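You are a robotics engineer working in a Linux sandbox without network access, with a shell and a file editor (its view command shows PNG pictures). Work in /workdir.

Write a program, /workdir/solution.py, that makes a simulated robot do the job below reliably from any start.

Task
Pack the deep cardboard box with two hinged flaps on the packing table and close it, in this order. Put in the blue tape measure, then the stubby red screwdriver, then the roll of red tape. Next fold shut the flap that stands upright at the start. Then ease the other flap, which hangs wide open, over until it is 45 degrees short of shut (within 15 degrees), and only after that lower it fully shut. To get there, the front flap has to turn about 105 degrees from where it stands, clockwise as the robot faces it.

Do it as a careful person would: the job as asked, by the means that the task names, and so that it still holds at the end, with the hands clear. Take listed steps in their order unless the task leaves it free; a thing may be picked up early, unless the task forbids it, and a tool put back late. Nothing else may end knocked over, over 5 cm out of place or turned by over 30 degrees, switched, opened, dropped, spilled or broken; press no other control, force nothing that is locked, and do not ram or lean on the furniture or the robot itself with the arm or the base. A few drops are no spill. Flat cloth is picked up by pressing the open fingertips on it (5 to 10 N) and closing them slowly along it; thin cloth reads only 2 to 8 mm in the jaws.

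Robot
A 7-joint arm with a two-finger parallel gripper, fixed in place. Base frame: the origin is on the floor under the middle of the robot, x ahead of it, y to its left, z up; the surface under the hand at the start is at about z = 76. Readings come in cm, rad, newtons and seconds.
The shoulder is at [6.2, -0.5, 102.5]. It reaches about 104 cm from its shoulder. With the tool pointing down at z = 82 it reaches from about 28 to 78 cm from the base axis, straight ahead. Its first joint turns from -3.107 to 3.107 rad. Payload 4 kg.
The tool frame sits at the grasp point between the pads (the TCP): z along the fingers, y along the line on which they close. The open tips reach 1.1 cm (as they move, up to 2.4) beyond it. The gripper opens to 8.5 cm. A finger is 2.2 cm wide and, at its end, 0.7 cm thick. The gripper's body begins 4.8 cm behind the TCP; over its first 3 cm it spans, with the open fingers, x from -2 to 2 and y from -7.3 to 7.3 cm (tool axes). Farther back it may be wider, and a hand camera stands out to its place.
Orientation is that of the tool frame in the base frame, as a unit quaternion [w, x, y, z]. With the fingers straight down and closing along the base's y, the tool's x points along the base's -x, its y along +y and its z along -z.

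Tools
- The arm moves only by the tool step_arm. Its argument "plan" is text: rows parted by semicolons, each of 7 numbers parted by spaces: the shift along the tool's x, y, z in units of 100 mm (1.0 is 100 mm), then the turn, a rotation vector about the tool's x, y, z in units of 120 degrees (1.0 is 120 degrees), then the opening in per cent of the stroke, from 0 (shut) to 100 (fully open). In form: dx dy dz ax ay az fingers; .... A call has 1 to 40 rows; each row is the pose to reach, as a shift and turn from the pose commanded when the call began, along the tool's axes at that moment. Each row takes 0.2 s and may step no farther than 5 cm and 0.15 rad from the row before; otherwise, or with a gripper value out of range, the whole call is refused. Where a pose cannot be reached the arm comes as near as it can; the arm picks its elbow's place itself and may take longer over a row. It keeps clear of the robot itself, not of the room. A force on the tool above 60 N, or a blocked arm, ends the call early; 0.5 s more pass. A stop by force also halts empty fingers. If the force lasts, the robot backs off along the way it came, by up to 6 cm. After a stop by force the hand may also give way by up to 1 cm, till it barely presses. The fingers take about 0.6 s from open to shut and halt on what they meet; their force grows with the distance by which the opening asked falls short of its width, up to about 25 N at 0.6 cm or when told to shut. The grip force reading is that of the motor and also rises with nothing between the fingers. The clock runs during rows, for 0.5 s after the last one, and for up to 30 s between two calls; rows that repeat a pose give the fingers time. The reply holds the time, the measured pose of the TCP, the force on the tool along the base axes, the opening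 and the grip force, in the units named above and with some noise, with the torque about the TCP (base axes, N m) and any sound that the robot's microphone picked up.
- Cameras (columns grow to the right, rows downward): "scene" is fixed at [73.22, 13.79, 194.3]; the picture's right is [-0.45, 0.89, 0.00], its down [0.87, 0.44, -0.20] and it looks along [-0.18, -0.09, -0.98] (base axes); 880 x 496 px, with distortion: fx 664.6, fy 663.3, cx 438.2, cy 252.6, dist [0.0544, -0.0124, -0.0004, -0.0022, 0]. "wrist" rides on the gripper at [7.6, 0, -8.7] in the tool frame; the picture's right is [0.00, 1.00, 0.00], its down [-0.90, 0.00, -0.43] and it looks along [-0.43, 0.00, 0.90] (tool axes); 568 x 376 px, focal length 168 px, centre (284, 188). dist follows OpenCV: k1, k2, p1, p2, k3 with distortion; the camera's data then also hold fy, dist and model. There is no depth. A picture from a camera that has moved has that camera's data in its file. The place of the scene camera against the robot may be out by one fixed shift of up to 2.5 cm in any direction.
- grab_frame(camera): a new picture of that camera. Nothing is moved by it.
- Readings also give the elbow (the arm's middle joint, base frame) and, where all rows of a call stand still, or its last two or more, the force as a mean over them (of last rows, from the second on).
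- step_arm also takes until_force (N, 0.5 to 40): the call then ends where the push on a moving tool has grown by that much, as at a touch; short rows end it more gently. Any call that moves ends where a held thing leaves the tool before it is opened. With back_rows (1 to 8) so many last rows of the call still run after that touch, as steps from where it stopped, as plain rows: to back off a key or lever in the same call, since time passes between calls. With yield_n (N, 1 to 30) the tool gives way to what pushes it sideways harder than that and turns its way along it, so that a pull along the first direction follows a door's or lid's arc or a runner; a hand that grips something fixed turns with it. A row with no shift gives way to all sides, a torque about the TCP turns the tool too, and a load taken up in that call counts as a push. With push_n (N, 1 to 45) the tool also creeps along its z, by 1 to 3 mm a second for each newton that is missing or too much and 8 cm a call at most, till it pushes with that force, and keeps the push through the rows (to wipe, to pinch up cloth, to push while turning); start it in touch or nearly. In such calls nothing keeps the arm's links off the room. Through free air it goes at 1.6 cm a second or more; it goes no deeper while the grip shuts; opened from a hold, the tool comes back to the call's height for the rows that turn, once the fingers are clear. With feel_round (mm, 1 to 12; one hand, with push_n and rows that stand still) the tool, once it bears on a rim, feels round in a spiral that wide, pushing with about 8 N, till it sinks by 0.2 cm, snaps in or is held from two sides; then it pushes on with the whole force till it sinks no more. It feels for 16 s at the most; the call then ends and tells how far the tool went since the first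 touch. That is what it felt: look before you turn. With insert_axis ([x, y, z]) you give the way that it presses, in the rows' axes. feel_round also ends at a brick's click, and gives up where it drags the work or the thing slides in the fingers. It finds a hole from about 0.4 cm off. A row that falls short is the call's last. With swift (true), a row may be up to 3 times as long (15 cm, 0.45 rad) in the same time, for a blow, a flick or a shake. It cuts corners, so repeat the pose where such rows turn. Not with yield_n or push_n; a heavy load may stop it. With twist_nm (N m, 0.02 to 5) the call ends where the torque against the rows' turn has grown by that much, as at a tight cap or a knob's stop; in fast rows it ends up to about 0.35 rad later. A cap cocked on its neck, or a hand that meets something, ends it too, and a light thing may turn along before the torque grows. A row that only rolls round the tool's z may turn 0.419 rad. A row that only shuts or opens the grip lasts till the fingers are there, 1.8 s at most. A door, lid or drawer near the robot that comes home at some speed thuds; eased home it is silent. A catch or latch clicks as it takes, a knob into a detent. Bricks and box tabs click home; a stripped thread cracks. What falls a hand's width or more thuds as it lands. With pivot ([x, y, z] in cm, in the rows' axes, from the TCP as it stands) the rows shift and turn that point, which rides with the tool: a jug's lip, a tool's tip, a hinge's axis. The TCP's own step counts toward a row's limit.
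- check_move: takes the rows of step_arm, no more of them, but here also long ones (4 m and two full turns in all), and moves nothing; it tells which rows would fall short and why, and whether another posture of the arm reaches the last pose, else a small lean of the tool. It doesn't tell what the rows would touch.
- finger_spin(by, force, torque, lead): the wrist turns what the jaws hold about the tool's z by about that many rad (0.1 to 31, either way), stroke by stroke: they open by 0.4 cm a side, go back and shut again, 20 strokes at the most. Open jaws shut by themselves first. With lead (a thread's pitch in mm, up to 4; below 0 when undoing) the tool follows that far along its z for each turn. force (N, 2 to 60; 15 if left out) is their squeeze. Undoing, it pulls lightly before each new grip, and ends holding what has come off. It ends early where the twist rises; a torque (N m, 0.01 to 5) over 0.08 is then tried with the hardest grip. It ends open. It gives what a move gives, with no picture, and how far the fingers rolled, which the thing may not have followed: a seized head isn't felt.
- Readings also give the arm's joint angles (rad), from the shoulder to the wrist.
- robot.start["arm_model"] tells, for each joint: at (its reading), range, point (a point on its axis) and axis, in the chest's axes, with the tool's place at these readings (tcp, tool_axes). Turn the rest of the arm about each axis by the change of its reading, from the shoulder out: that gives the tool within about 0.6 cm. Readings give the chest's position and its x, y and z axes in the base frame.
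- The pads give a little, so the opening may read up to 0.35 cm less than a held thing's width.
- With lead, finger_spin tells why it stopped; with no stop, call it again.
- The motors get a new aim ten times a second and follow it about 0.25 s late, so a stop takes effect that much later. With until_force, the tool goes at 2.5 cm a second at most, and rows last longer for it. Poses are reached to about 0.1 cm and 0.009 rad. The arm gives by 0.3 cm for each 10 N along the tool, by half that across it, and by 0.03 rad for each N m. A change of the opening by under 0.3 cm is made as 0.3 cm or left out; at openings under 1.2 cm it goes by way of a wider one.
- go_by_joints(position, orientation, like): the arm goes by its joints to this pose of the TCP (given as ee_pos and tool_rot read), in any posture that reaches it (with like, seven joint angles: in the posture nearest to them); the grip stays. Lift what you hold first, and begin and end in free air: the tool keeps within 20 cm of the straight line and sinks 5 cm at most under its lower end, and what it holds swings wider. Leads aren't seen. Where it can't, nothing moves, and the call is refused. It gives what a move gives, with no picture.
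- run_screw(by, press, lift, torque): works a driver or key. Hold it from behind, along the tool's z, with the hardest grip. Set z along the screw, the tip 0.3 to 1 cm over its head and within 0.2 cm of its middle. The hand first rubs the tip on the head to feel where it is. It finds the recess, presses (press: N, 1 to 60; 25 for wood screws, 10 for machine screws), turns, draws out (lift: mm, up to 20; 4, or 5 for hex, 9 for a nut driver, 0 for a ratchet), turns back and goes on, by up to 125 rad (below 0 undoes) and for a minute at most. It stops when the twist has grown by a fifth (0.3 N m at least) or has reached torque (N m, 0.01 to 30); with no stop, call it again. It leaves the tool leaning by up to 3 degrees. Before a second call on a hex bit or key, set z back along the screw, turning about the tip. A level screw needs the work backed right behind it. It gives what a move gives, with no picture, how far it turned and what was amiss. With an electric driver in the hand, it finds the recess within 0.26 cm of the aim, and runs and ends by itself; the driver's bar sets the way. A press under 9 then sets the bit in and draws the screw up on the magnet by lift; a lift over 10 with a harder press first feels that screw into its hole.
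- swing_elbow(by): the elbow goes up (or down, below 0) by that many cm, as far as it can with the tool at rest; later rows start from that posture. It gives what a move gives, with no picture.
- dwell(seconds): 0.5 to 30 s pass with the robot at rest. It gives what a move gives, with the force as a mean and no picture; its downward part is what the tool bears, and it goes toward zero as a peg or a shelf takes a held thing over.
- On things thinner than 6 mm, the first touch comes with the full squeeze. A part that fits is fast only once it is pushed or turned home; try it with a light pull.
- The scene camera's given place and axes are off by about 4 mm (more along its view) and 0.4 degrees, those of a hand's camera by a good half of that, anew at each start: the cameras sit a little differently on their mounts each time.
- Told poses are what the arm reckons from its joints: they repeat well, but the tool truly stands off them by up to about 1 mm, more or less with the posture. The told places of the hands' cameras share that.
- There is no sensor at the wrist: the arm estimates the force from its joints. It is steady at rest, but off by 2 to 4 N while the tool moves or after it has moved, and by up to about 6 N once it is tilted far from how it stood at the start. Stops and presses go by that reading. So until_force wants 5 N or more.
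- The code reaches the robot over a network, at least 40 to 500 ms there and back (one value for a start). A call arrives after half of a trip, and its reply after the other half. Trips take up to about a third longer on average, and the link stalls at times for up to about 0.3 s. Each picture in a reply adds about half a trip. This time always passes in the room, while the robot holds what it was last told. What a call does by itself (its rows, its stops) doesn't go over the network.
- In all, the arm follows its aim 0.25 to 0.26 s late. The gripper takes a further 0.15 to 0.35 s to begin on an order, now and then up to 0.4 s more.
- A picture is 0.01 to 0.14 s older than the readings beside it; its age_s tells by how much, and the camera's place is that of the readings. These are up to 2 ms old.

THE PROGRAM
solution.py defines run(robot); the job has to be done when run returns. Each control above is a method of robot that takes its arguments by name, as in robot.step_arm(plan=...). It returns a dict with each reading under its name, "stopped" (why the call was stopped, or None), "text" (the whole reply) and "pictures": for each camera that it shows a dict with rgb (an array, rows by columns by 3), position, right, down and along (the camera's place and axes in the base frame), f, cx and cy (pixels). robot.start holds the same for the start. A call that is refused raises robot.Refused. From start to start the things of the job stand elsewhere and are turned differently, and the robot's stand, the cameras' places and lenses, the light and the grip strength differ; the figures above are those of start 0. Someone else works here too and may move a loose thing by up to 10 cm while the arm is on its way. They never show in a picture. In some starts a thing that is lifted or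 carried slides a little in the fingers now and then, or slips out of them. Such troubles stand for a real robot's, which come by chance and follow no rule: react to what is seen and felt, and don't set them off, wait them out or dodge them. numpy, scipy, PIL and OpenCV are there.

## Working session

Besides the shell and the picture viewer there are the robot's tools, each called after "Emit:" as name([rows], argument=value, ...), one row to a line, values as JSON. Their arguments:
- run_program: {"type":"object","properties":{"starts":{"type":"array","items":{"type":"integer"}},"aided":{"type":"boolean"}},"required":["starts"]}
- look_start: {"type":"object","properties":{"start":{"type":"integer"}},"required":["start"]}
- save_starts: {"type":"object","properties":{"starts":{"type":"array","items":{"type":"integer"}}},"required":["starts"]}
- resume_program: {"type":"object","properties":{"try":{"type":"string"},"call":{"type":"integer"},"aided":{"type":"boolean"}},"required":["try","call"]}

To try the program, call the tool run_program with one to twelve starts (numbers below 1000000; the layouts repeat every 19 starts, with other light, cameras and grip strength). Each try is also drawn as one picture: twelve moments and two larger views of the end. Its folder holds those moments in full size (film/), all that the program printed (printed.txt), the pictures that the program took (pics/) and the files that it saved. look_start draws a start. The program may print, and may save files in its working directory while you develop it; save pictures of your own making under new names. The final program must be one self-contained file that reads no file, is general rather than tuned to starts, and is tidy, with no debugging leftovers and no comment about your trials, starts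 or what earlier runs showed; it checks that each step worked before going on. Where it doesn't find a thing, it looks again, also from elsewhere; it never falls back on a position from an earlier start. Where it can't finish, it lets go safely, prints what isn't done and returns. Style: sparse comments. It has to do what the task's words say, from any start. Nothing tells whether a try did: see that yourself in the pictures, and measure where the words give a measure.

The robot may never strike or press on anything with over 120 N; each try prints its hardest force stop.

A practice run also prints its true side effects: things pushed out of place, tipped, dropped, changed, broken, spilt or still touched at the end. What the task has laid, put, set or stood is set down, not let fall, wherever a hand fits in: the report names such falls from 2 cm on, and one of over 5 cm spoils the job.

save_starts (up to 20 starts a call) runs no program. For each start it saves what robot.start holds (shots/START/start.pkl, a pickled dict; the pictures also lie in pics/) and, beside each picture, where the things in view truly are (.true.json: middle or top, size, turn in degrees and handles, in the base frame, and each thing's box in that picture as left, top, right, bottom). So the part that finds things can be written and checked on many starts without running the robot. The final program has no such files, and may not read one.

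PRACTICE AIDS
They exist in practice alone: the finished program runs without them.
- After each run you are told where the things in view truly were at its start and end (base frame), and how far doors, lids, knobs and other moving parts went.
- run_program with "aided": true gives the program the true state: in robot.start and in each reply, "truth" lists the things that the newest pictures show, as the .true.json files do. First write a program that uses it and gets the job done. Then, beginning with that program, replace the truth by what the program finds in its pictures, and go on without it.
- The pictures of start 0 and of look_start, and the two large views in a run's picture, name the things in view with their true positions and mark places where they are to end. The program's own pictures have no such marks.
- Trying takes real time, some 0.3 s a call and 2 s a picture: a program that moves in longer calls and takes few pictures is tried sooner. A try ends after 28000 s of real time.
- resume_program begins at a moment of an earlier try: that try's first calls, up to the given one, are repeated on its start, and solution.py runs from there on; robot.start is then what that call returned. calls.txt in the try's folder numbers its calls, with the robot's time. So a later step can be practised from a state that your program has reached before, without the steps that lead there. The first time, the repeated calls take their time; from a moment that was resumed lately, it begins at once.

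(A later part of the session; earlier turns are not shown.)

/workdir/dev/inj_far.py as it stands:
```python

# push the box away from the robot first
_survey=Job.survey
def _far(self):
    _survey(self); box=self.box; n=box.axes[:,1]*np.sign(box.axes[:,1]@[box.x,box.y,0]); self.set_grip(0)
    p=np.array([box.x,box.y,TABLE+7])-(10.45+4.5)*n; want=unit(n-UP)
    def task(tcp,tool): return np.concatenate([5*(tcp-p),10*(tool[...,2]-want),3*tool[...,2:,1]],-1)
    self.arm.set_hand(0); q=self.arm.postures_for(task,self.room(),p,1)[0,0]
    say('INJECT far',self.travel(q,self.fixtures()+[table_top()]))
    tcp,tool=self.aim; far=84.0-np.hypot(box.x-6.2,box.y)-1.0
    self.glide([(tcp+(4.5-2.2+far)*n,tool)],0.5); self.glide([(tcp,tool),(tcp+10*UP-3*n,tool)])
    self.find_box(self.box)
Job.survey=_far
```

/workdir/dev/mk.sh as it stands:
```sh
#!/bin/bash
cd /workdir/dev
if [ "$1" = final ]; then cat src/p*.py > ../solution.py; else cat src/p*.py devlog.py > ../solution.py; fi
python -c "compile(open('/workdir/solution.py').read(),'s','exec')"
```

```bash
cd /workdir/dev; cat src/p3*.py
```

```text
# ---------------------------------------------------------------- seeing

BOX_SHOWS = 0.35  # the least edge strength at which a fit of the box is believed


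def blocked(eye, points, solids):
    """Which points are hidden from the eye by the solids."""
    hidden = np.zeros(points.shape[:-1], bool)
    for solid in solids:
        start = (eye - solid.centre) @ solid.axes
        ray = (points - eye) @ solid.axes + 1e-9
        a, b = (-solid.half - start) / ray, (solid.half - start) / ray
        enter, leave = np.minimum(a, b).max(-1), np.maximum(a, b).min(-1)
        hidden |= (enter < leave) & (leave > 0) & (enter < 1 - 0.7 / np.linalg.norm(ray, axis=-1))
    return hidden


def ramp(value, low, high):
    return np.clip((value - low) / (high - low), 0, 1)


def climb(score, start, steps, rounds):
    """Pattern search for the peak of a function that scores a batch of points."""
    best, steps = np.array(start, float), np.array(steps, float)
    moves = np.vstack([np.zeros(len(best)), np.eye(len(best)), -np.eye(len(best))])
    for _ in range(rounds):
        for _ in range(8):
            values = score(best + moves * steps)
            if values.argmax() == 0:
                break
            best += moves[values.argmax()] * steps
        steps /= 2
    return best, values.max()


class View:
    """A picture without lens distortion, with the robot's own body masked out."""

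    def __init__(self, picture, arm, q, slack=0.3, shift=0.0):
        self.eye = np.array(picture["position"], float) + shift
        self.axes = np.array([picture["right"], picture["down"], picture["along"]], float)
        self.lens = np.array([[picture["f"], 0, picture["cx"] - 0.5],
                              [0, picture.get("fy", picture["f"]), picture["cy"] - 0.5], [0, 0, 1]])
        rgb = np.asarray(picture["rgb"], np.float32)
        self.size = rgb.shape[1::-1]
        inside = np.ones(rgb.shape[:2], np.float32)
        if picture.get("dist") is not None:
            rgb, inside = (cv2.undistort(a, self.lens, np.array(picture["dist"], float)) for a in (rgb, inside))
        self.log = np.log(cv2.GaussianBlur(rgb, (0, 0), 0.7) + 8)
        coarse = np.stack(np.meshgrid(*(np.arange(1.5, n, 4) for n in self.size)), -1)
        self.rays = self.ray(coarse)
        balls = arm.balls(arm.posture(q)) - self.eye
        far, radius = np.linalg.norm(balls, axis=1), arm.radius + slack
        seen = far > radius + 2.5
        body = (self.rays @ balls[seen].T > np.sqrt(far[seen] ** 2 - radius[seen] ** 2)).any(-1)
        self.free = self.enlarge(~body) * cv2.erode(inside, np.ones((7, 7)), borderValue=0).round()
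        self.slopes = {}

    def enlarge(self, coarse):
        return cv2.resize(coarse.astype(np.float32), self.size, interpolation=cv2.INTER_NEAREST)

    def ray(self, pixels):
        return unit(columns(pixels[..., 0], pixels[..., 1], 1) @ np.linalg.inv(self.lens).T @ self.axes)

    def on_level(self, rays, height):
        return self.eye + rays * ((height - self.eye[2]) / np.minimum(rays[..., 2:], -0.02))

    def project(self, points):
        p = (points - self.eye) @ (self.lens @ self.axes).T
        return np.where(p[..., 2:] > 1, p[..., :2] / np.maximum(p[..., 2:], 1), -1000)

    @staticmethod
    def sample(image, pixels):
        flat = np.clip(pixels, -1000, 3000).astype(np.float32).reshape(-1, pixels.shape[-2], 2)
        return cv2.remap(image, flat, None, cv2.INTER_LINEAR).reshape(pixels.shape[:-1] + image.shape[2:])

    def shows(self, points, solids=()):
        return (self.sample(self.free, self.project(points)) > 0.99) & ~blocked(self.eye, points, solids)

    def edge_strength(self, points, ways, blur):
        """From 0 to 1, how clear an edge runs through each point along its way."""
        if blur not in self.slopes:
            soft = cv2.GaussianBlur(self.log, (0, 0), blur)
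            self.slopes[blur] = [cv2.Sobel(soft, -1, *d) * (blur + 0.7) / 8 for d in ((1, 0), (0, 1))]
        at = self.project(points)
        run = unit(self.project(points + 0.2 * ways) - at)
        dx, dy = (self.sample(slope, at) for slope in self.slopes[blur])
        across = np.linalg.norm(dx * run[..., 1:] - dy * run[..., :1], axis=-1)
        along = np.linalg.norm(dx * run[..., :1] + dy * run[..., 1:], axis=-1)
        strength = np.maximum(across - 2 * along, 0)
        return strength / (strength + 0.08)

    @cached_property
    def colours(self):
        """How red, dark, blue and other than brown each pixel is, judged against the wood and card in view."""
        red, green, blue = np.moveaxis(self.log, -1, 0)
        hue, warmth = red - 2 * green + blue, red - blue
        brown = (self.free > 0) & (hue < 0.25)
        brown &= warmth > np.percentile(warmth[brown], 88) - 0.25
        hue, warmth, light = (a - np.median(a[brown]) for a in (hue, warmth, green))
        reddish = ramp(hue, 0.12, 0.36) * ramp(warmth, -0.45, -0.25)
        plain = ramp(warmth, -0.14, -0.36) * (1 - reddish)
        return np.dstack([reddish, plain * ramp(light, 0.1, -0.45), ramp(warmth, -0.55, -0.8), plain])

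    def brown(self):
        return 1 - self.colours[..., RED] - self.colours[..., METAL]

    def shaded_brown(self):
        brown, red = self.brown(), self.log[..., 0]
        return brown * ramp(np.percentile(red[brown * self.free > 0.5], 75) - red, -0.1, 0.9)


def edge_points(lines):
    """Points along (from, to) lines, and the way of the line at each."""
    points, ways = [], []
    for a, b in np.array(lines, float):
        count = max(int(np.linalg.norm(b - a) / 1.3), 3)
        points.append(np.linspace(a, b, count + 2)[1:-1])
        ways.append(np.tile(unit(b - a), (count, 1)))
    return np.vstack(points), np.vstack(ways)


def carton_lines(half, top):
    """Rim, corners and foot of an open carton, in its own frame."""
    corners = np.array([(1, 1), (1, -1), (-1, -1), (-1, 1)])
    lines = []
    for a, b in zip(corners, np.roll(corners, 1, 0)):
        lines += [([*a * (half - WALL / 2), top], [*b * (half - WALL / 2), top]),
                  ([*a * half, TABLE], [*b * half, TABLE]), ([*a * half, TABLE], [*a * half, top])]
    return lines


def flap_lines(box, end, angle):
    hinge, axes = box.flap_frame(end, angle)
    a, b, c, d = (hinge + axes @ [r * FLAP_LENGTH, s * BOX_HALF[1], 0] for r, s in ((0, 1), (1, 1), (1, -1), (0, -1)))
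    return [(a, b), (b, c), (c, d)]


def fit_edges(views, lines, pose, solids_at, blurs):
    """Move a wire model onto the edges in the views. A pose is x, y, z, yaw; returns it and its mean strength."""
    local, local_ways = edge_points(lines)

    def placed(poses):
        turn = Rotation.from_rotvec(poses[:, 3:] * UP).as_matrix().swapaxes(1, 2)
        return local @ turn + poses[:, None, :3], local_ways @ turn

    for blur in blurs:
        solids = solids_at(pose)
        shown = [view.shows(placed(np.array([pose]))[0][0], solids) for view in views]

        def score(poses):
            points, ways = placed(poses)
            total = sum(view.edge_strength(points, ways, blur) @ mask for view, mask in zip(views, shown))
            return total / (np.sum(shown) + 25) - (np.abs(poses[:, 2]) > 3.5)

        pose, strength = climb(score, pose, blur * np.array([0.3, 0.3, 0.5, 0.012]), 4)
    return pose, strength


def rim_guesses(view, half, height, fill, count, solids=()):
    """Poses (x, y, 0, yaw) at which a rectangle of this size shows at this height, filled with `fill`."""
    cell, size = 0.6, 360
    long, wide = np.round(half / cell).astype(int)
    clear = view.free * view.enlarge(~blocked(view.eye, view.on_level(view.rays, TABLE), solids))
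    layers = np.dstack([cv2.GaussianBlur(view.log, (0, 0), 0.8), clear])
    found = []
    for yaw in np.radians(np.arange(0, 180, 3)):
        axes = level_axes(yaw)
        corner = np.array([45.0, 0, height]) - axes @ [1, 1, 0] * cell * size / 2
        warp = view.lens @ view.axes @ columns(cell * axes[:, 0], cell * axes[:, 1], corner - view.eye)
        flat, flat_fill = (cv2.warpPerspective(a, warp, (size, size), flags=cv2.INTER_LINEAR | cv2.WARP_INVERSE_MAP)
                           for a in (layers, fill))
        depth = columns(np.arange(size), np.arange(size)[:, None], 1) @ warp[2]
        valid = cv2.erode(flat[..., 3], np.ones((3, 3))) * (depth > 5)
        dx, dy = (np.abs(cv2.Sobel(flat[..., :3], -1, *d)) @ np.float32([1, 1, 1]) / 8 for d in ((1, 0), (0, 1)))
        total = 0
        for axis, across, along, reach, span in ((0, dy, dx, wide, (2 * long, 1)), (1, dx, dy, long, (1, 2 * wide))):
            edge = np.maximum(across - 2 * along, 0)
            edge = cv2.dilate(np.float32(valid * edge / (edge + 0.12)), np.ones((3, 3)))
            line = cv2.blur(edge, span) * max(span) / (2 * long)
            total = total + np.roll(line, reach, axis) + np.roll(line, -reach, axis)
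        filled = (cv2.blur(np.float32(flat_fill * valid), (2 * long, 2 * wide))
                  / (cv2.blur(np.float32(valid), (2 * long, 2 * wide)) + 0.05))
        total = np.float32(total * filled)
        rows, cols = np.nonzero((total == cv2.dilate(total, np.ones((11, 11)))) & (total > 0.15))
        found += [(total[r, c], *(corner + axes @ [c, r, 0] * cell)[:2], 0, yaw) for r, c in zip(rows, cols)]
    picks = []
    for _, *pose in sorted(found, reverse=True):
        if all(np.hypot(pose[0] - p[0], pose[1] - p[1]) > 4 or abs(np.sin(pose[3] - p[3])) > 0.15 for p in picks):
            picks.append(pose)
        if len(picks) == count:
            break
    return np.array(picks).reshape(-1, 4)


def fit_box(view, box, blurs=(3.0, 1.5, 0.6)):
    """The box moved onto its edges in a view, and how well it shows there."""
    def at(pose):
        return replace(box, x=pose[0], y=pose[1], yaw=pose[3])

    def solids(pose):
        return [s._replace(centre=s.centre + pose[2] * UP) for s in at(pose).shell()]

    home = at(np.zeros(4))
    lines = carton_lines(BOX_HALF, RIM) + flap_lines(home, BACK, box.back) + flap_lines(home, FRONT, box.front)
    pose, strength = fit_edges([view], lines, [box.x, box.y, 0, box.yaw], solids, blurs)
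    grid = columns(*np.meshgrid(*[np.linspace(-0.8, 0.8, 5)] * 2), 0).reshape(-1, 3)
    faces = np.vstack([flap.centre + grid * flap.half @ flap.axes.T for flap in at(pose).flaps()])
    bare = view.sample(view.colours, view.project(faces))[:, DARK] * view.shows(faces)
    return at(pose), strength * (1 - bare.mean())


def refit_box(view, box):
    """The best fit near a known place."""
    starts = [box.place([along, 0, 0]) for along in (-4, -2, -0.8, 0, 0.8, 2, 4)]
    return max((fit_box(view, replace(box, x=x, y=y)) for x, y, _ in starts), key=lambda fit: fit[1])


def search_box(view, like, trust=0.0):
    """The best fit anywhere in a view of a box with the flaps of `like`; `trust` favours fits close to it."""
    fits = [fit_box(view, replace(like, x=x, y=y, yaw=yaw + flip))
            for x, y, _, yaw in rim_guesses(view, BOX_HALF, RIM, view.shaded_brown(), 16) for flip in (0, np.pi)]
    leaders = [like] + [box for box, _ in sorted(fits, key=lambda fit: -fit[1])[:2]]
    return max((refit_box(view, replace(box, yaw=box.yaw + flip)) for box in leaders for flip in (0, np.pi)),
               key=lambda fit: fit[1] + trust * fit[0].lies_like(like, 11, 0.6))


def search_tray(views, box):
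    """The walls of the shallow tray, if it is in view."""
    top, half = TABLE + 2 * TRAY_HALF[2], TRAY_HALF[:2]

    def walls(pose):
        return walls_of(Solid(np.r_[pose[:2], top - TRAY_HALF[2]], level_axes(pose[3]), TRAY_HALF))

    fits = [fit_edges(views, carton_lines(half, top), pose, lambda p: walls(p) + box.shell(), (4.0, 2.0, 1.0))
            for view in views for pose in rim_guesses(view, half, top, 1 - view.colours[..., DARK], 20, box.shell())]
    floor = columns(*np.meshgrid(*[np.linspace(2 - half[0], half[0] - 2, 9)] * 2), 0)
    fits = [(p, strength) for p, strength in fits if not box.holds(floor @ level_axes(p[3]).T + p[:3]).any()]
    pose, strength = max(fits, key=lambda fit: fit[1], default=(None, 0))
    return walls(pose) if strength > 0.4 else []


def flap_angle(views, box, end):
    """The angle at which a flap's outline shows best; where it hardly shows, the angle it was left at."""
    angles, scores = np.radians(np.arange(0, 176, 1.0)), []
    play = columns(*np.meshgrid(*[np.linspace(-0.8, 0.8, 5)] * 2), 0).reshape(-1, 1, 3)  # each camera's own error
    for angle in angles:
        points, ways = edge_points(flap_lines(box, end, angle))
        shown = [view.shows(points, [box.block(), box.flap(-end)]) for view in views]
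        total = sum((view.edge_strength(points + play, ways, 1.0) @ mask).max() for view, mask in zip(views, shown))
        scores.append((total + 3) / (np.sum(shown) + 20))
    return angles[np.argmax(scores + 0.1 * ramp(np.abs(angles - box.angle(end)), 0.4, 0))]


class Patch:
    """An evenly scaled cut-out of a view round a point, to hold drawings of a thing against."""
    SIZE, CELL = 100, 0.2

    def __init__(self, view, centre, solids):
        along = unit(centre - view.eye)
        right = unit(np.cross(view.axes[1], along))
        self.eye, self.axes = view.eye, np.array([right, np.cross(along, right), along])
        self.focal = np.linalg.norm(centre - view.eye) / self.CELL
        steps = (np.arange(self.SIZE) - self.SIZE / 2) / self.focal
        points = view.on_level(unit(columns(steps, steps[:, None], 1) @ self.axes), centre[2])
        red, dark, blue, plain = np.moveaxis(view.sample(view.colours, view.project(points)), -1, 0)
        self.fits = np.array([red, np.maximum(dark, 0.7 * blue), np.maximum(blue, 0.4 * dark), 0.15 + 0.85 * plain,
                              1 - red - 0.8 * dark, (1 - np.maximum(red, dark)) * (1 - 0.4 * plain)])
        self.shown = view.shows(points, solids)

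    def draw(self, thing):
        parts = [(colour, (points @ thing.axes.T + thing.centre - self.eye) @ self.axes.T)
                 for colour, points in thing.shape.looks]
        parts.sort(key=lambda part: -np.linalg.norm(part[1].mean(0)))
        hulls = [cv2.convexHull(np.int32(16 * (self.focal * p[:, :2] / np.maximum(p[:, 2:], 1) + self.SIZE / 2)))
                 for _, p in parts]
        paint = np.full((self.SIZE, self.SIZE), 255, np.uint8)
        cv2.polylines(paint, hulls, True, AROUND, 9, cv2.LINE_8, 4)
        for (colour, _), hull in zip(parts, hulls):
            cv2.fillConvexPoly(paint, hull, colour, cv2.LINE_8, 4)
        return paint

    def match(self, thing):
        """From 0 to 1, how well all colours agree with the thing's; hidden parts count as doubtful."""
        paint = self.draw(thing)
        rows, cols = np.nonzero(paint < 255)
        colour, shown = paint[rows, cols], self.shown[rows, cols]
        weight = np.where(shown, 1, 0.35)
        agree = np.bincount(colour, weight * np.where(shown, self.fits[colour, rows, cols], 0.45), 6)
        area = np.bincount(colour, weight, 6) + 1e-6
        return np.exp(np.average(np.log(agree / area + 0.02), weights=np.sqrt(area)))


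def fit_thing(view, shape, spot, yaws, solids):
    """The best pose of a shape with its grip near a spot, tried from these yaws, and how well it matches."""
    patch = Patch(view, spot, solids)

    def at(pose):
        return Thing(shape, spot + [*pose[:2], 0] - shape.grip * heading(pose[2]), pose[2])

    def score(poses):
        return np.array([patch.match(at(pose)) - (np.hypot(*pose[:2]) > 4) for pose in poses])

    fits = [climb(score, [0, 0, yaw], [0.8, 0.8, 0.25], 1) for yaw in (yaws if shape.ways else yaws[:1])]
    fits.sort(key=lambda fit: -fit[1])
    if fits[0][1] > 0.4:
        refine = partial(climb, score, steps=[0.4, 0.4, 0.12], rounds=4)
        fits = [refine(pose) for pose, _ in fits[:2]]
        fits.append(refine(max(fits, key=lambda fit: fit[1])[0] + [0, 0, np.pi]))
    fits = [(at(pose), match) for pose, match in fits]
    fits = [(thing, match - 0.1 * blocked(thing.grip, thing.points(), solids).any()) for thing, match in fits]
    return max(fits, key=lambda fit: fit[1])


def depth_in_hand(view, thing, along):
    """How far a held thing shows to be shifted along the fingers."""
    patch, shifts = Patch(view, thing.grip, []), np.arange(-2, 6, 0.2)
    return max(shifts, key=lambda shift: patch.match(replace(thing, centre=thing.centre + shift * along)))


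def colour_spots(view, colour, height, solids, within, count):
    """Places at this height where a thing-sized blob of a colour lies amid brown."""
    points = columns(*np.meshgrid(np.arange(-20, 115, 0.5), np.arange(-95, 95, 0.5)), height)
    shown = np.float32(view.shows(points, solids))
    colours = view.sample(view.colours, view.project(points)) * shown[..., None]
    blob = cv2.GaussianBlur(colours[..., colour], (0, 0), 3.5) - cv2.GaussianBlur(colours[..., colour], (0, 0), 9)
    blob *= cv2.GaussianBlur(shown - colours[..., METAL], (0, 0), 9)
    peaks = (blob == cv2.dilate(blob, np.ones((9, 9)))) & (blob > 0.015) & within(points)
    return points[peaks][np.argsort(-blob[peaks])[:count]]


def search_thing(view, shapes, solids, within, slack=0.0):
    """The best match of any of these shapes at the places in a view that `within` accepts, or None."""
    fits = [fit_thing(view, shape, spot, np.arange(6) * np.pi / 3, solids) for shape in shapes
            for spot in colour_spots(view, shape.looks[0][0], TABLE + shape.half[2], solids, within, 4)]
    fits = [(thing, match) for thing, match in fits if match > thing.shape.least_match - slack]
    return max(fits, key=lambda fit: fit[1])[0] if fits else None
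```

```bash
cd /workdir/dev; cat src/p4*.py src/p5*.py
```

```text
# ---------------------------------------------------------------- moving

# The thing in the hand, the tool pose that took it, and the joint path that led out from there.
Hold = namedtuple("Hold", "thing pose path")


class Mover:
    """Sends planned motions to the robot and keeps track of where it is."""

    def __init__(self, robot):
        self.robot = robot
        self.arm = Arm(robot.start)
        self.opening = FULL_OPEN
        self.hold = self.released = None
        self.note(robot.start)

    @property
    def load(self):
        return self.hold.thing.load(*self.hold.pose) if self.hold else ()

    def release(self):
        """Note that the held thing is out of the hand, and the place under where it left."""
        thing = self.hold.thing.carried(self.hold.pose, (self.tcp, self.tool))
        self.hold, self.released = None, replace(thing, centre=np.r_[thing.centre[:2], TABLE + thing.shape.half[2]])

    def note(self, reply, aim=None):
        """Take in a reply; `aim` is the pose last commanded, if the call was meant to end there."""
        self.stopped = reply["stopped"]
        self.q = np.array(reply["joint angles"])
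        self.width = reply["gripper_width"]
        self.tcp, self.tool = tool_pose(reply)
        if self.hold and self.width < 1.2:
            self.release()
        arrived = aim is not None and not self.stopped and "out of reach" not in reply["text"]
        self.aim = aim if arrived else (self.tcp, self.tool)
        return arrived

    def poses(self, path):
        """Tool poses along a joint path."""
        dense = [np.linspace(a, b, int(np.abs(b - a).max() / 0.12) + 2)[1:] for a, b in zip(path, path[1:])]
        now = self.arm.posture(np.vstack([path[0], *dense]))
        return list(zip(now.tcp, now.tool))

    def spaced(self, poses, pace):
        steps, (tcp, tool) = [], self.aim
        for next_tcp, next_tool in poses:
            turn = Rotation.from_matrix(tool.T @ next_tool).as_rotvec()
            count = int(max(np.linalg.norm(next_tcp - tcp), 25 * np.linalg.norm(turn)) / pace) + 1
            steps += [(tcp + s * (next_tcp - tcp), tool @ Rotation.from_rotvec(s * turn).as_matrix())
                      for s in np.arange(1, count + 1) / count]
            tcp, tool = next_tcp, next_tool
        return steps

    def glide(self, poses, pace=2.0, **options):
        """Take the tool through these poses, `pace` cm a row at most; False if it stopped short."""
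        steps = self.spaced(poses, pace)
        for first in range(0, len(steps), 40):
            chunk, (tcp, tool) = steps[first:first + 40], self.aim
            rows = [(*((p - tcp) @ tool / 10), *Rotation.from_matrix(tool.T @ m).as_rotvec(degrees=True) / 120,
                     100 * self.opening / FULL_OPEN) for p, m in chunk]
            plan = ";".join(" ".join(f"{value:.5f}" for value in row) for row in rows)
            if not self.note(self.robot.step_arm(plan=plan, **options), chunk[-1]):
                return False
        return True

    def nearest(self, poses):
        return int(np.argmin([np.linalg.norm(tcp - self.tcp) for tcp, _ in poses]))

    def feel(self, poses, force, pace=1.5):
        """Glide until something is met. The force reading wanders, so a touch has to repeat to count."""
        steps, touch, hold = self.spaced(poses, pace), None, self.hold
        while not self.glide(steps, 1.1 * pace, until_force=force):
            again = touch is not None and np.linalg.norm(self.tcp - touch) < 0.6
            if again or not self.stopped or self.hold is not hold:
                return False
            touch = self.tcp
            steps = steps[max(self.nearest(steps) - 1 - int(0.7 / pace), 0):]
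            self.glide(steps[:1])
        return True

    def follow(self, poses, goal=-1):
        """Join a path at its nearest pose and follow it, forth or back, to the pose with this index."""
        goal %= len(poses)
        for _ in range(3):
            here = self.nearest(poses)
            if self.glide(poses[here:goal + 1] or poses[goal:here + 1][::-1]):
                return
        raise Trouble("the hand is stuck")

        self.opening = float(np.clip(opening, 0, FULL_OPEN))
        self.glide([self.aim] * 3)

    def hop(self, q, splits=2):
        """Go straight in joint space; what that refuses is done in tool steps."""
        now = self.arm.posture(q)
        x, y, z, w = Rotation.from_matrix(now.tool).as_quat()
        try:
            reply = self.robot.go_by_joints(position=now.tcp.tolist(), orientation=[w, x, y, z], like=q.tolist())
        except self.robot.Refused:
            if splits:
                return self.hop((self.q + q) / 2, splits - 1) and self.hop(q, splits - 1)
            return self.glide(self.poses([self.q, q]), 1.5)
        return self.note(reply, (now.tcp, now.tool))

    def travel(self, goal, solids, margin=3.0):
        """Go to a posture through free air; False if no way is found or the arm is stopped."""
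        self.arm.set_hand(self.width, self.load)
        route = self.arm.route(self.q, goal, solids, margin)
        if route is None:
            return False
        for a, b in zip(route, route[1:]):
            count = int((np.abs(b - a) / [0.8, 0.6, 0.8, 0.6, 1.2, 0.9, 2.0]).max()) + 1
            for q in np.linspace(a, b, count + 1)[1:]:
                if not self.hop(q):
                    return False
        return True


# ---------------------------------------------------------------- the job

def first_path(paths):
    return next((path for path in paths if path is not None), None)


def first_plan(plan, *args):
    """The planners start from random postures, so a failure is worth a second and third go."""
    return first_path(plan(*args) for _ in range(3))


class Job(Mover):
    SEARCH_SPOTS = [np.array([x, y, TABLE]) for x, y in ((45, 0), (40, 35), (40, -35), (70, 25), (70, -25),
                                                         (15, 55), (15, -55))]

    def __init__(self, robot):
        super().__init__(robot)
        self.box, self.tray = Box(60.0, 0.0, 0.0), []
        self.scene_shift = np.zeros(3)
        self.things = {}

    # Looking

    def picture(self, camera="wrist"):
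        return self.robot.grab_frame(camera=camera)["pictures"][camera]

    def look(self, camera="wrist"):
        self.arm.set_hand(self.width, self.load)
        if camera == "scene":
            return View(self.picture(camera), self.arm, self.q, 2.5, self.scene_shift)
        return View(self.picture(), self.arm, self.q)

    def clutter(self, but=None):
        return STAND + self.tray + [thing.solid() for name, thing in self.things.items() if name != but]

    def fixtures(self, but=None):
        return self.clutter(but) + [self.box.block(), *self.box.flaps()]

    def room(self):
        return self.fixtures() + [table_top(raised=8)]

    def hover(self, target, height, solids):
        """Bring the hand's camera over a point."""
        eye = np.r_[target[:2] - 10 * unit(target[:2]), height]
        self.arm.set_hand(self.width, self.load)
        return any(self.travel(q, solids) for q in plan_view(self.arm, target, eye, solids))

    def find_box(self, box, strength=1.0, trust=0.25):
        """Measure the box from above, starting from a guess of that strength. Returns the view of it."""
        anywhere = STAND + [table_top((UPPER_ARM,), RIM + FLAP_LENGTH - TABLE)]
        spots = cycle(self.SEARCH_SPOTS)
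        for _ in range(10):
            if strength < BOX_SHOWS:
                self.hover(next(spots), RIM + 45, anywhere)
                box, strength = max((search_box(self.look(camera), self.box, trust) for camera in ("scene", "wrist")),
                                    key=lambda fit: fit[1])
                continue
            self.box = box
            self.hover(box.place([0, 0, RIM]), RIM + 36, self.room() + [box.flap(FRONT, box.back)])
            view = self.look()
            box, strength = search_box(view, box, trust)
            if strength >= BOX_SHOWS and box.lies_like(self.box, 8, np.pi):
                self.box = box
                return view
        raise Trouble("the box was not found")

    def survey(self):
        """Find the box, the tray and the things. The box also tells the scene camera's offset."""
        wrist = self.find_box(*search_box(self.look("scene"), self.box), trust=0.0)
        scene = self.look("scene")
        seen, strength = refit_box(scene, self.box)
        if strength >= BOX_SHOWS and seen.lies_like(self.box, 4.5, 0.2):
            self.scene_shift = np.array([self.box.x - seen.x, self.box.y - seen.y, 0])
            scene.eye = scene.eye + self.scene_shift
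        self.tray = search_tray([scene, wrist], self.box)
        for item in ITEMS:
            self.spot(item, wrist)
            self.spot(item, scene)

    def spot(self, item, view):
        """Look for an item outside the box and remember where it lies."""
        thing = search_thing(view, item.shapes, self.box.shell() + self.tray, lambda at: ~self.box.holds(at))
        if thing:
            self.things[item.name] = thing
        return thing

    def spot_all(self, item):
        """Look for an item and for those that come after it. Returns the first."""
        view = self.look()
        return [self.spot(other, view) for other in ITEMS[ITEMS.index(item):]][0]

    def spot_in_box(self, item):
        """It is dark in the box, so a poorer match will do at the place where the item was let go."""
        def expected(at):
            return self.box.holds(at) & (np.linalg.norm(at - self.released.grip, axis=-1) < 4)

        search = partial(search_thing, self.look(), item.shapes, self.box.shell())
        thing = search(expected, slack=0.2) or search(self.box.holds, slack=0.03)
        if thing:
            self.things[item.name] = thing
        return thing

    def search_in_box(self, item):
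        return any(self.hover(self.box.place([along, 0, TABLE]), RIM + 18, self.room()) and self.spot_in_box(item)
                   for along in (0, -12, 12))

    def locate(self, item):
        """Look for an item from here, then from over the places where it may be."""
        last = self.things.pop(item.name, None)
        places = ([last.centre] if last else []) + [self.box.place([0, 0, TABLE])] + self.SEARCH_SPOTS
        for place in [None] + places:
            if place is None or self.hover(place, RIM + 25, self.room()):
                thing = self.spot(item, self.look("scene")) or self.spot(item, self.look())
                if thing:
                    return thing
        return None

    # Packing

    def way_to(self, item, thing, loosely=False, start=None):
        return first_plan(plan_grasp, self.arm, thing.loosely() if loosely else thing, self.fixtures(item.name), start)

    def way_in(self, item):
        """Where the floor of the box is just out of reach, the path ends a little over it."""
        return first_path(plan_set_down(self.arm, self.box, self.hold.thing.shape, self.load, self.hold.pose[1][2],
                                        self.clutter(), item.slot, short) for short in (0.5, 0.5, 0.5, 2.0, 3.3, 4.5))

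    def approach(self, item, thing, path, loosely=False):
        """Bring the open fingers round a thing. Returns the path back out, or None, and the thing as last seen."""
        self.set_grip(FULL_OPEN if loosely else thing.shape.opening)
        if not self.travel(path[-1], self.room()):
            return None, None
        seen = self.spot_all(item)
        path = self.way_to(item, seen, loosely, path[None, :1]) if seen and seen.lies_like(thing, 3.0, 0.3) else None
        if path is None:
            return None, seen
        way_out = self.poses(path)
        if self.feel(way_out[::-1], 10):
            thing, match = fit_thing(self.look(), seen.shape, seen.grip, [seen.yaw], self.box.shell())
            if match > seen.shape.least_match - 0.05 and thing.lies_like(seen, 0.8, 0.2):
                return path, seen
        self.follow(way_out)
        return None, self.spot_all(item)

    def make_room(self, item, thing):
        """Where no grasp fits, look closer; if the thing is still hemmed in, draw it clear along the table."""
        self.hover(thing.centre, RIM, self.room())
        thing = self.spot_all(item)
        if not thing or self.way_to(item, thing) is not None:
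            return thing
        path = self.way_to(item, thing, loosely=True)
        if path is not None:
            path, thing = self.approach(item, thing, path, loosely=True)
        if path is None:
            return thing
        self.set_grip(0)
        tcp, tool = self.aim
        self.arm.set_hand(self.width, thing.load(tcp, tool))
        shifts = 7 * hoops(2, [(0, 1)])
        gaps = self.arm.gaps(self.arm.balls(self.arm.posture(self.q)) + shifts[:, None], self.fixtures(item.name))
        self.feel([(tcp + shifts[np.exp(-gaps / 2).sum(1).argmin()], tool)], 10, pace=0.6)
        self.set_grip(FULL_OPEN)
        self.follow([(at + self.tcp - tcp, axes) for at, axes in self.poses(path)])
        return self.spot_all(item)

    def grasp(self, item, thing):
        """Take hold of a thing. Returns the path into the box, or None, and the thing as last seen."""
        way_out = self.way_to(item, thing)
        if way_out is None:
            return None, self.make_room(item, thing)
        way_out, thing = self.approach(item, thing, way_out)
        if way_out is None:
            return None, thing
        self.set_grip(0)
        if abs(self.width - thing.shape.width) < 0.6:
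            self.hold = Hold(self.things.pop(item.name), (self.tcp, self.tool), way_out)
            path = self.way_in(item)
            if path is not None:
                return path, thing
        self.hold = None
        self.set_grip(thing.shape.opening)
        self.follow(self.poses(way_out))
        return None, self.spot_all(item)

    def lift(self):
        """Lift the load; False if it fell or slid in the fingers."""
        hold, q, before = self.hold, self.q, self.picture()
        self.follow(self.poses(hold.path))
        after = {**before, "rgb": self.picture()["rgb"]}  # as if the hand had not moved
        self.arm.set_hand(self.width)
        low, high = (depth_in_hand(View(p, self.arm, q), hold.thing, hold.pose[1][:, 2]) for p in (before, after))
        return bool(self.hold) and high - low < 0.5 + 0.2 * hold.thing.shape.half[2]

    def carry(self, goal):
        """Take the load to a posture; False if it did not get there."""
        for solids, margin in ((self.room() + [self.box.over_front_flap()], 5.0), (self.room(), 3.0)):
            if self.hold and self.travel(goal, solids, margin):
                return bool(self.hold)
        return False

    def set_down(self, way_out):
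        """Lower the load along a path until it bears, and let go if that is about where it should."""
        tcp, tool = way_out[0]
        low = [pose for pose in way_out if pose[0][2] < tcp[2] + 4]
        if self.feel(way_out[len(low):][::-1], 15) and self.hold:
            self.feel(low[::-1] + [(tcp - 1.5 * UP, tool)], 6, pace=0.3)
        if self.hold and self.tcp[2] - tcp[2] < max(3.5, 2 * self.hold.thing.shape.half[2]):
            self.release()
            self.set_grip(self.width + 1.2)

    def put_in(self, item, path):
        """Carry the load to the box, see that the box is still there, and set it down; True if it is seen inside."""
        if not self.carry(path[-1]):
            return False
        box, strength = refit_box(self.look(), self.box)
        if strength < BOX_SHOWS or not box.lies_like(self.box, 1.5, 0.05):
            self.find_box(self.box)
            path = self.way_in(item) if self.hold else None
            if path is None or not self.carry(path[-1]):
                return False
        way_out = self.poses(path)
        self.set_down(way_out)
        inside = not self.hold and self.box.holds(self.released.centre)
        if inside:
            self.follow(way_out, int(0.4 * len(way_out)))
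        seen = inside and self.spot_in_box(item)
        self.follow(way_out)
        return inside and bool(seen or self.search_in_box(item))

    def let_go(self):
        """Put back what the hand still holds."""
        if self.hold:
            path = self.hold.path
            if self.carry(path[-1]):
                self.set_down(self.poses(path))
                self.follow(self.poses(path))

    def pack(self, item):
        thing = self.released = None
        for _ in range(16):
            thing = thing or self.locate(item)
            if not thing:
                if self.released and (self.search_in_box(item) or self.box.holds(self.released.centre)):
                    print(f"The {item.name} left the hand over the box and is nowhere outside it.")
                    return
                raise Trouble(f"the {item.name} was not found")
            path, thing = self.grasp(item, thing)
            if path is not None:
                if self.lift() and self.put_in(item, path):
                    return
                self.let_go()
                if self.hold:
                    break
                self.things[item.name], thing = self.released, None
        raise Trouble(f"the {item.name} could not be put in the box")

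    # Closing

    def measure_flap(self, end):
        views = [self.look(), self.find_box(self.box), self.look("scene")]
        angle = flap_angle(views, self.box, end)
        self.box = self.box.with_angle(end, angle)
        return angle

    def fold(self, end, degrees, tolerance):
        """Push a flap over to an angle, slowly at the end, and see that it stays there."""
        goal = np.radians(degrees)
        self.set_grip(0)
        for _ in range(4):
            first = self.box.angle(end)
            path = first_plan(plan_push, self.arm, self.box, end, first + 0.05, goal, self.clutter())
            if path is not None and self.travel(path[0], self.room()):
                if self.glide(self.poses(path[:-3]), 1.2) and self.glide(self.poses(path[-4:-2]), 0.15):
                    self.box = self.box.with_angle(end, goal)
                    self.follow(self.poses(path[-3:]))
                else:
                    self.glide([(self.tcp + 8 * UP, self.tool)])
            left = np.degrees(self.measure_flap(end)) - degrees
            if left < -tolerance:
                print(f"The flap sank {-left:.0f} degrees past where it was pushed.")
            if left < tolerance:
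                return
        raise Trouble("the flap would not stay where it was pushed")


def run(robot):
    job = Job(robot)
    steps = [("find the box", job.survey),
             *[(f"put in the {item.name}", partial(job.pack, item)) for item in ITEMS],
             ("shut the upright flap", partial(job.fold, BACK, 0, 5)),
             ("ease the other flap to 45 degrees", partial(job.fold, FRONT, 45, 10)),
             ("shut the other flap", partial(job.fold, FRONT, 0, 5))]
    for count, (_, step) in enumerate(steps):
        try:
            step()
        except (Trouble, robot.Refused) as trouble:
            print(f"Stopped: {trouble}. Not done: {', '.join(name for name, _ in steps[count:])}.")
            with suppress(Trouble, robot.Refused):
                job.let_go()
            return
    print("The box is packed and shut.")
```

```bash
cd /workdir/dev; export OMP_NUM_THREADS=1; sed -i 's/far=84.0/far=82.0/' inj_far.py; cat src/p*.py devlog.py inj_far.py > ../solution.py; python -c "compile(open('/workdir/solution.py').read(),'s','exec')"; cat devlog.py; cat show.sh; cat d14.py
```

```text
# ---- development only
import pickle, time, traceback
_out=[]
def say(*a): _out.append(' '.join(str(x) for x in a))
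class Spy:
    def __init__(s,robot):
        s._r=robot; s.start=robot.start; s.Refused=robot.Refused; s.log=[]; s.last=robot.start; s.truth={}; s.n=0; s.tag=''
        s._t(robot.start)
    def _t(s,r):
        for t in r.get('truth') or []: s.truth[t['name']]=t
    def __getattr__(s,name):
        f=getattr(s._r,name)
        def g(**k):
            s.n+=1
            try: r=f(**k)
            except s.Refused as e:
                say('  #%d %s REFUSED %s'%(s.n,name,e)); raise
            s._t(r)
            if name=='grab_frame':
                p=dict(r['pictures'][k['camera']]); p['rgb']=cv2.imencode('.png',p['rgb'],[cv2.IMWRITE_PNG_COMPRESSION,1])[1]
                s.log.append(dict(n=s.n,tag=s.tag,cam=k['camera'],pic=p,state={a:s.last[a] for a in ('ee_pos','tool_rot','joint angles','gripper_width')},truth=dict(s.truth),fresh=[t['name'] for t in r.get('truth') or []]))
                say('  #%d picture %s %s'%(s.n,k['camera'],s.tag))
            elif 'ee_pos' in r:
                extra=[l[:200] for l in r['text'].split('\n') if not l.startswith(('time_s','ee_pos','tool_rot','wrist_f','moment','gripper','chest','elbow','joint','mean f','truth'))]
                dq=' dq %.2f'%np.abs(np.array(r['joint angles'])-k['like']).max() if 'like' in k else ''
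                if 'like' in k and np.abs(np.array(r['joint angles'])-k['like']).max()>0.15:
                    A=Arm(s.start); qa=np.array(r['joint angles']); qb=np.array(k['like'])
                    dq+=' geo %.1f q6 %.2f d%s'%(np.linalg.norm(A.balls(A.posture(qa))-A.balls(A.posture(qb)),axis=1).max(),qa[5],(qa-qb).round(1))
                say('  #%d %s%s t%.1f %s F%s w%.2f g%.0f%s %s%s'%(s.n,name[:4],k.get('until_force',''),r['time_s'],r['ee_pos'],r['wrist_force'],r['gripper_width'],r['gripper_force'],dq,'STOP[%s] '%r['stopped'] if r['stopped'] else '',' | '.join(extra)[:260]))
                s.last=r
            return r
        return g
    def save(s):
        pickle.dump(dict(start=dict(s.start),log=s.log),open('log.pkl','wb')); open('dev.txt','w').write('\n'.join(_out)+'\n')
def true_box(T):
    b=np.array(T['back flap']['pivot']); f=np.array(T['front flap']['pivot']); c=T['open cardboard box']['centre']
    m=(b+f+np.array(c))/3
    return Box(m[0],m[1],np.arctan2(f[1]-b[1],f[0]-b[0]),np.radians(T['back flap']['now']),np.radians(T['front flap']['now']))
_NAMES={'tape measure':'tape measure','screwdriver':'stubby screwdriver','roll of tape':'insulating tape'}
_run=run
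def run(robot):
    spy=Spy(robot); G=globals()
    def wrap(owner,name,after,tag=False):
        f=getattr(owner,name) if owner else G[name]
        def g(*a,**k):
            old=spy.tag
            if tag: spy.tag=name+(':'+a[1].name.split()[-1] if len(a)>1 and hasattr(a[1],'name') else ''); say('>',spy.tag,*([a[1:]] if name=='fold' else []))
            r=f(*a,**k); spy.tag=old
            try:
                m=after(r,*a,**k)
                if m is not None: say(name,m)
            except Exception as e: say(name,'log error',repr(e))
            return r
        if owner: setattr(owner,name,g)
        else: G[name]=g
    def boxerr(b):
        if 'back flap' not in spy.truth: return '%.1f %.1f %.2f'%(b.x,b.y,b.yaw)
        t=true_box(spy.truth); return 'err %s %.1fdeg'%(t.local(np.array([b.x,b.y,0]))[:2].round(2),np.degrees(np.angle(np.exp(1j*(b.yaw-t.yaw)))))
    def spot(r,job,item,view=None):
        t=spy.truth.get(_NAMES[item.name]); tr='true %s tilt %s'%(t['centre'],t['tilt']) if t else ''
        if r is None: return item.name+' NONE '+tr
        e='err %.2f %.0fdeg'%(np.linalg.norm((r.centre-t['centre'])[:2]),0 if not r.shape.ways else np.degrees(np.angle(np.exp(1j*(r.yaw-np.radians(t['yaw'])))))) if t else r.centre.round(1)
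        return '%s s%d m%.2f %s %s'%(item.name,item.shapes.index(r.shape),Patch(view or _last[0],r.centre,job.box.shell()).match(r),e,tr)
    wrap(None,'search_box',lambda r,*a:'%.2f %s'%(r[1],boxerr(r[0])))
    wrap(None,'search_tray',lambda r,*a:np.mean([w.centre for w in r],0).round() if r else 'none')
    wrap(None,'best_path',lambda r,arm,paths,cost,task,solids,*a,**k:'FAILED' if r is None else 'gap %.2f'%arm.clearance(r,solids).min())
    wrap(None,'flap_angle',lambda r,v,b,e:'%.0f true %s'%(np.degrees(r),[spy.truth[n]['now'] for n in('back flap','front flap') if n in spy.truth]))
    wrap(Job,'spot',spot); wrap(Job,'spot_in_box',spot); _last=[None]
    wrap(Job,'look',lambda r,*a:_last.__setitem__(0,r))
    wrap(None,'refit_box',lambda r,*a:'%.2f %s'%(r[1],boxerr(r[0])) if spy.tag.startswith('put_in') else None)
    wrap(None,'fit_thing',lambda r,v,sh,sp,yaws,so:'at grasp m%.2f moved %.2f'%(r[1],np.linalg.norm(r[0].grip-sp)) if len(yaws)==1 else None)
    wrap(Job,'survey',lambda r,j:'%s shift %s'%(boxerr(j.box),j.scene_shift.round(1)),True)
    wrap(Mover,'travel',lambda r,j,g,s,*m:'FAILED' if not r else 'dev %.2f'%np.abs(j.q-g).max() if np.abs(j.q-g).max()>.08 else None)
    wrap(Job,'put_in',lambda r,*a:r,True); wrap(Job,'search_in_box',lambda r,*a:r,True); wrap(Job,'lift',lambda r,*a:r,True); wrap(None,'depth_in_hand',lambda r,*a:'%.1f'%r)
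    for n in ('locate','approach','grasp','let_go','pack','fold','measure_flap','set_down','make_room','find_box'): wrap(Job,n,lambda *a,**k:None,True)
    t0=time.process_time()
    try: _run(spy)
    except Exception: say(traceback.format_exc()); raise
    finally:
        spy.save(); print('calls',spy.n,'cpu %.0f'%(time.process_time()-t0),'stops',sum('STOP[' in l and 'step6' not in l for l in _out),'approaches',sum(l.startswith('> approach') for l in _out),'pushes',sum(l.startswith('> measure_flap') for l in _out))
#!/bin/bash
# show.sh run [from-regex]
awk -v pat="${2:-survey}" '$0~pat{p=1} p' /workdir/runs/$1/dev.txt | grep -v "go_b.*dq 0.0[0-9] $" | grep -v "picture\|step6\|^> grasp\|^depth\|^> lift\|^> let_go\|^> set_down" | sed 's/stopped in row \([0-9]*\): /r\1 /; s/; the commanded.*//; s/the force on the tool changed by as much as was asked/touch/' | cut -c1-150
# per-run summary: final true places in box frame, sideways forces in free moves, failures of planners, min gap
from lib import *
import sys,os,re
for run in sorted(os.listdir('/workdir/runs')):
    if not run.startswith(tuple(sys.argv[1:])): continue
    txt=open(f'/workdir/runs/{run}/dev.txt').read()
    d=pickle.load(open(f'/workdir/runs/{run}/log.pkl','rb')); T=d['log'][-1]['truth']; b=true_box(T)
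    ins=[bool(b.holds(np.array(T[n]['centre']))) and T[n]['centre'][2]<82 for n in('tape measure','stubby screwdriver','insulating tape')]
    F=[np.linalg.norm(eval(m)) for m in re.findall(r'go_b t\S+ \[.*?\] F(\[.*?\])',txt)]
    gaps=[float(g) for g in re.findall(r'best_path gap (\S+)',txt)]
    dev=[float(g) for g in re.findall(r'travel dev (\S+)',txt)]
    sb=[float(g) for g in re.findall(r'search_box (\S+)',txt)]
    print(run,'in' if all(ins) else ins,'maxF %.1f'%max(F),'gap %.1f'%min(gaps),'planfail',txt.count('best_path FAILED'),'travelfail',txt.count('travel FAILED'),'left',txt.count('STOP[the held')+len(re.findall(r'STOP\[stopped in row \d+: the held',txt)),'slid',txt.count('lift False'),'dev',max(dev,default=0),'box %.2f'%min(sb),'tray' if 'search_tray none' not in txt else 'NOTRAY','refused',txt.count('REFUSED'))
```

Emit:
run_program(starts=[11,8], aided=true)

```text
start 11: the program ran to its end; ended at 415 s after 158 calls; force stops 0; side effects: none; picture: runs/028_start11/film.png
truly, at the start (base frame, cm): tape measure middle [49.6, 17.0, 79.3], turned 90.0 degrees; open cardboard box middle [84.6, -10.0, 89.5], turned 174.0 degrees; stubby screwdriver middle [40.4, 25.0, 77.6], turned 81.0 degrees; insulating tape middle [47.3, -12.3, 76.9], turned -17.0 degrees; back flap middle [82.7, -29.7, 112.6], turned to 90.0 degrees (shut 0.0, open 170.0); front flap middle [87.3, 18.1, 107.9], turned to 150.3 degrees (shut 0.0, open 170.0)
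truly, at the end (base frame, cm): tape measure middle [92.0, -11.4, 79.7], turned -109.0 degrees; open cardboard box middle [87.0, -10.1, 89.5], turned 176.0 degrees; back flap middle [86.2, -20.4, 103.2], turned to 0.2 degrees (shut 0.0, open 170.0); front flap middle [87.7, 0.0, 103.3], turned to 0.7 degrees (shut 0.0, open 170.0)
truly, parts that move: back flap turns from 0 (shut) to 170 (open) degrees: 90 at the start, 0.2 to 90 on the way, 0.2 at the end; front flap turns from 0 (shut) to 170 (open) degrees: 150.3 at the start, 0.7 to 150.9 on the way, 0.7 at the end
The box is packed and shut.
calls 158 cpu 47 stops 0 approaches 4 pushes 3

start 8: the program ran to its end; ended at 396 s after 160 calls; force stops 0; side effects: none; picture: runs/028_start8/film.png
truly, at the start (base frame, cm): tape measure middle [49.5, 25.0, 79.3], turned 159.0 degrees; open cardboard box middle [84.1, 6.9, 89.5], turned -177.0 degrees; stubby screwdriver middle [45.5, 2.5, 77.6], turned -98.0 degrees; insulating tape middle [59.2, -10.8, 76.9], turned 104.0 degrees; back flap middle [85.2, -12.9, 112.6], turned to 90.0 degrees (shut 0.0, open 170.0); front flap middle [82.5, 35.0, 107.9], turned to 150.3 degrees (shut 0.0, open 170.0)
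truly, at the end (base frame, cm): tape measure middle [93.4, 0.1, 79.7], turned -152.0 degrees; open cardboard box middle [87.3, 7.0, 89.5], turned -177.0 degrees; insulating tape middle [91.9, 4.9, 77.3], turned -142.0 degrees; back flap middle [87.8, -3.3, 103.2], turned to 0.5 degrees (shut 0.0, open 170.0); front flap middle [86.8, 17.1, 103.2], turned to 0.4 degrees (shut 0.0, open 170.0)
truly, parts that move: back flap turns from 0 (shut) to 170 (open) degrees: 90 at the start, 0.5 to 90 on the way, 0.5 at the end; front flap turns from 0 (shut) to 170 (open) degrees: 150.3 at the start, 0.4 to 150.8 on the way, 0.4 at the end
The box is packed and shut.
calls 160 cpu 47 stops 0 approaches 3 pushes 3
```

```bash
cd /workdir/dev; export OMP_NUM_THREADS=1; ./show.sh 028_start11 "pack:measure" | grep -i "best_path\|put_in\|set_down\|spot_in_box" | head -40; ./mk.sh final; cd /workdir; wc solution.py; awk 'length>120{print FILENAME": "FNR}' solution.py; grep -n "truth\|open(\|pickle\|say(\|start [0-9]\|TODO\|debug" solution.py; python -m pyflakes solution.py 2>&1 | head; python - <<'E'
import ast,re
src=open('/workdir/solution.py').read(); t=ast.parse(src)
names=[n.name for n in ast.walk(t) if isinstance(n,(ast.FunctionDef,ast.ClassDef))]+[x.id for n in t.body if isinstance(n,ast.Assign) for tt in n.targets for x in ast.walk(tt) if isinstance(x,ast.Name)]
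print([n for n in set(names) if len(re.findall(r'\b'+n+r'\b',src))<2])
E
md5sum solution.py; cp -r dev/src dev/src_v4
```

```text
best_path gap 3.61
best_path gap 3.80
best_path gap 0.15
> put_in:measure
best_path FAILED
best_path FAILED
best_path gap 0.16
spot_in_box tape measure s0 m0.73 err 0.94 8deg true [91.1, -11.2, 80.1] tilt 17
put_in True
best_path gap 4.75
best_path gap 4.75
best_path gap 4.39
best_path gap 4.08
best_path FAILED
best_path FAILED
best_path gap 0.36
> put_in:screwdriver
spot_in_box screwdriver s0 m0.81 err 0.28 -1deg true [91.9, -0.6, 78.0] tilt 0
put_in True
best_path gap 5.00
best_path gap 5.00
best_path FAILED
best_path FAILED
best_path FAILED
best_path FAILED
best_path gap 0.85
> put_in:tape
spot_in_box roll of tape s0 m0.62 err 0.14 0deg true [92.3, -2.8, 78.9] tilt 35
put_in True
best_path gap 2.21
best_path gap 2.15
best_path gap 2.38
 1367  7995 65860 solution.py
python3.13: No module named pyflakes
[]
81ebf622afb5d94b333e4d5657a438c4  solution.py
```

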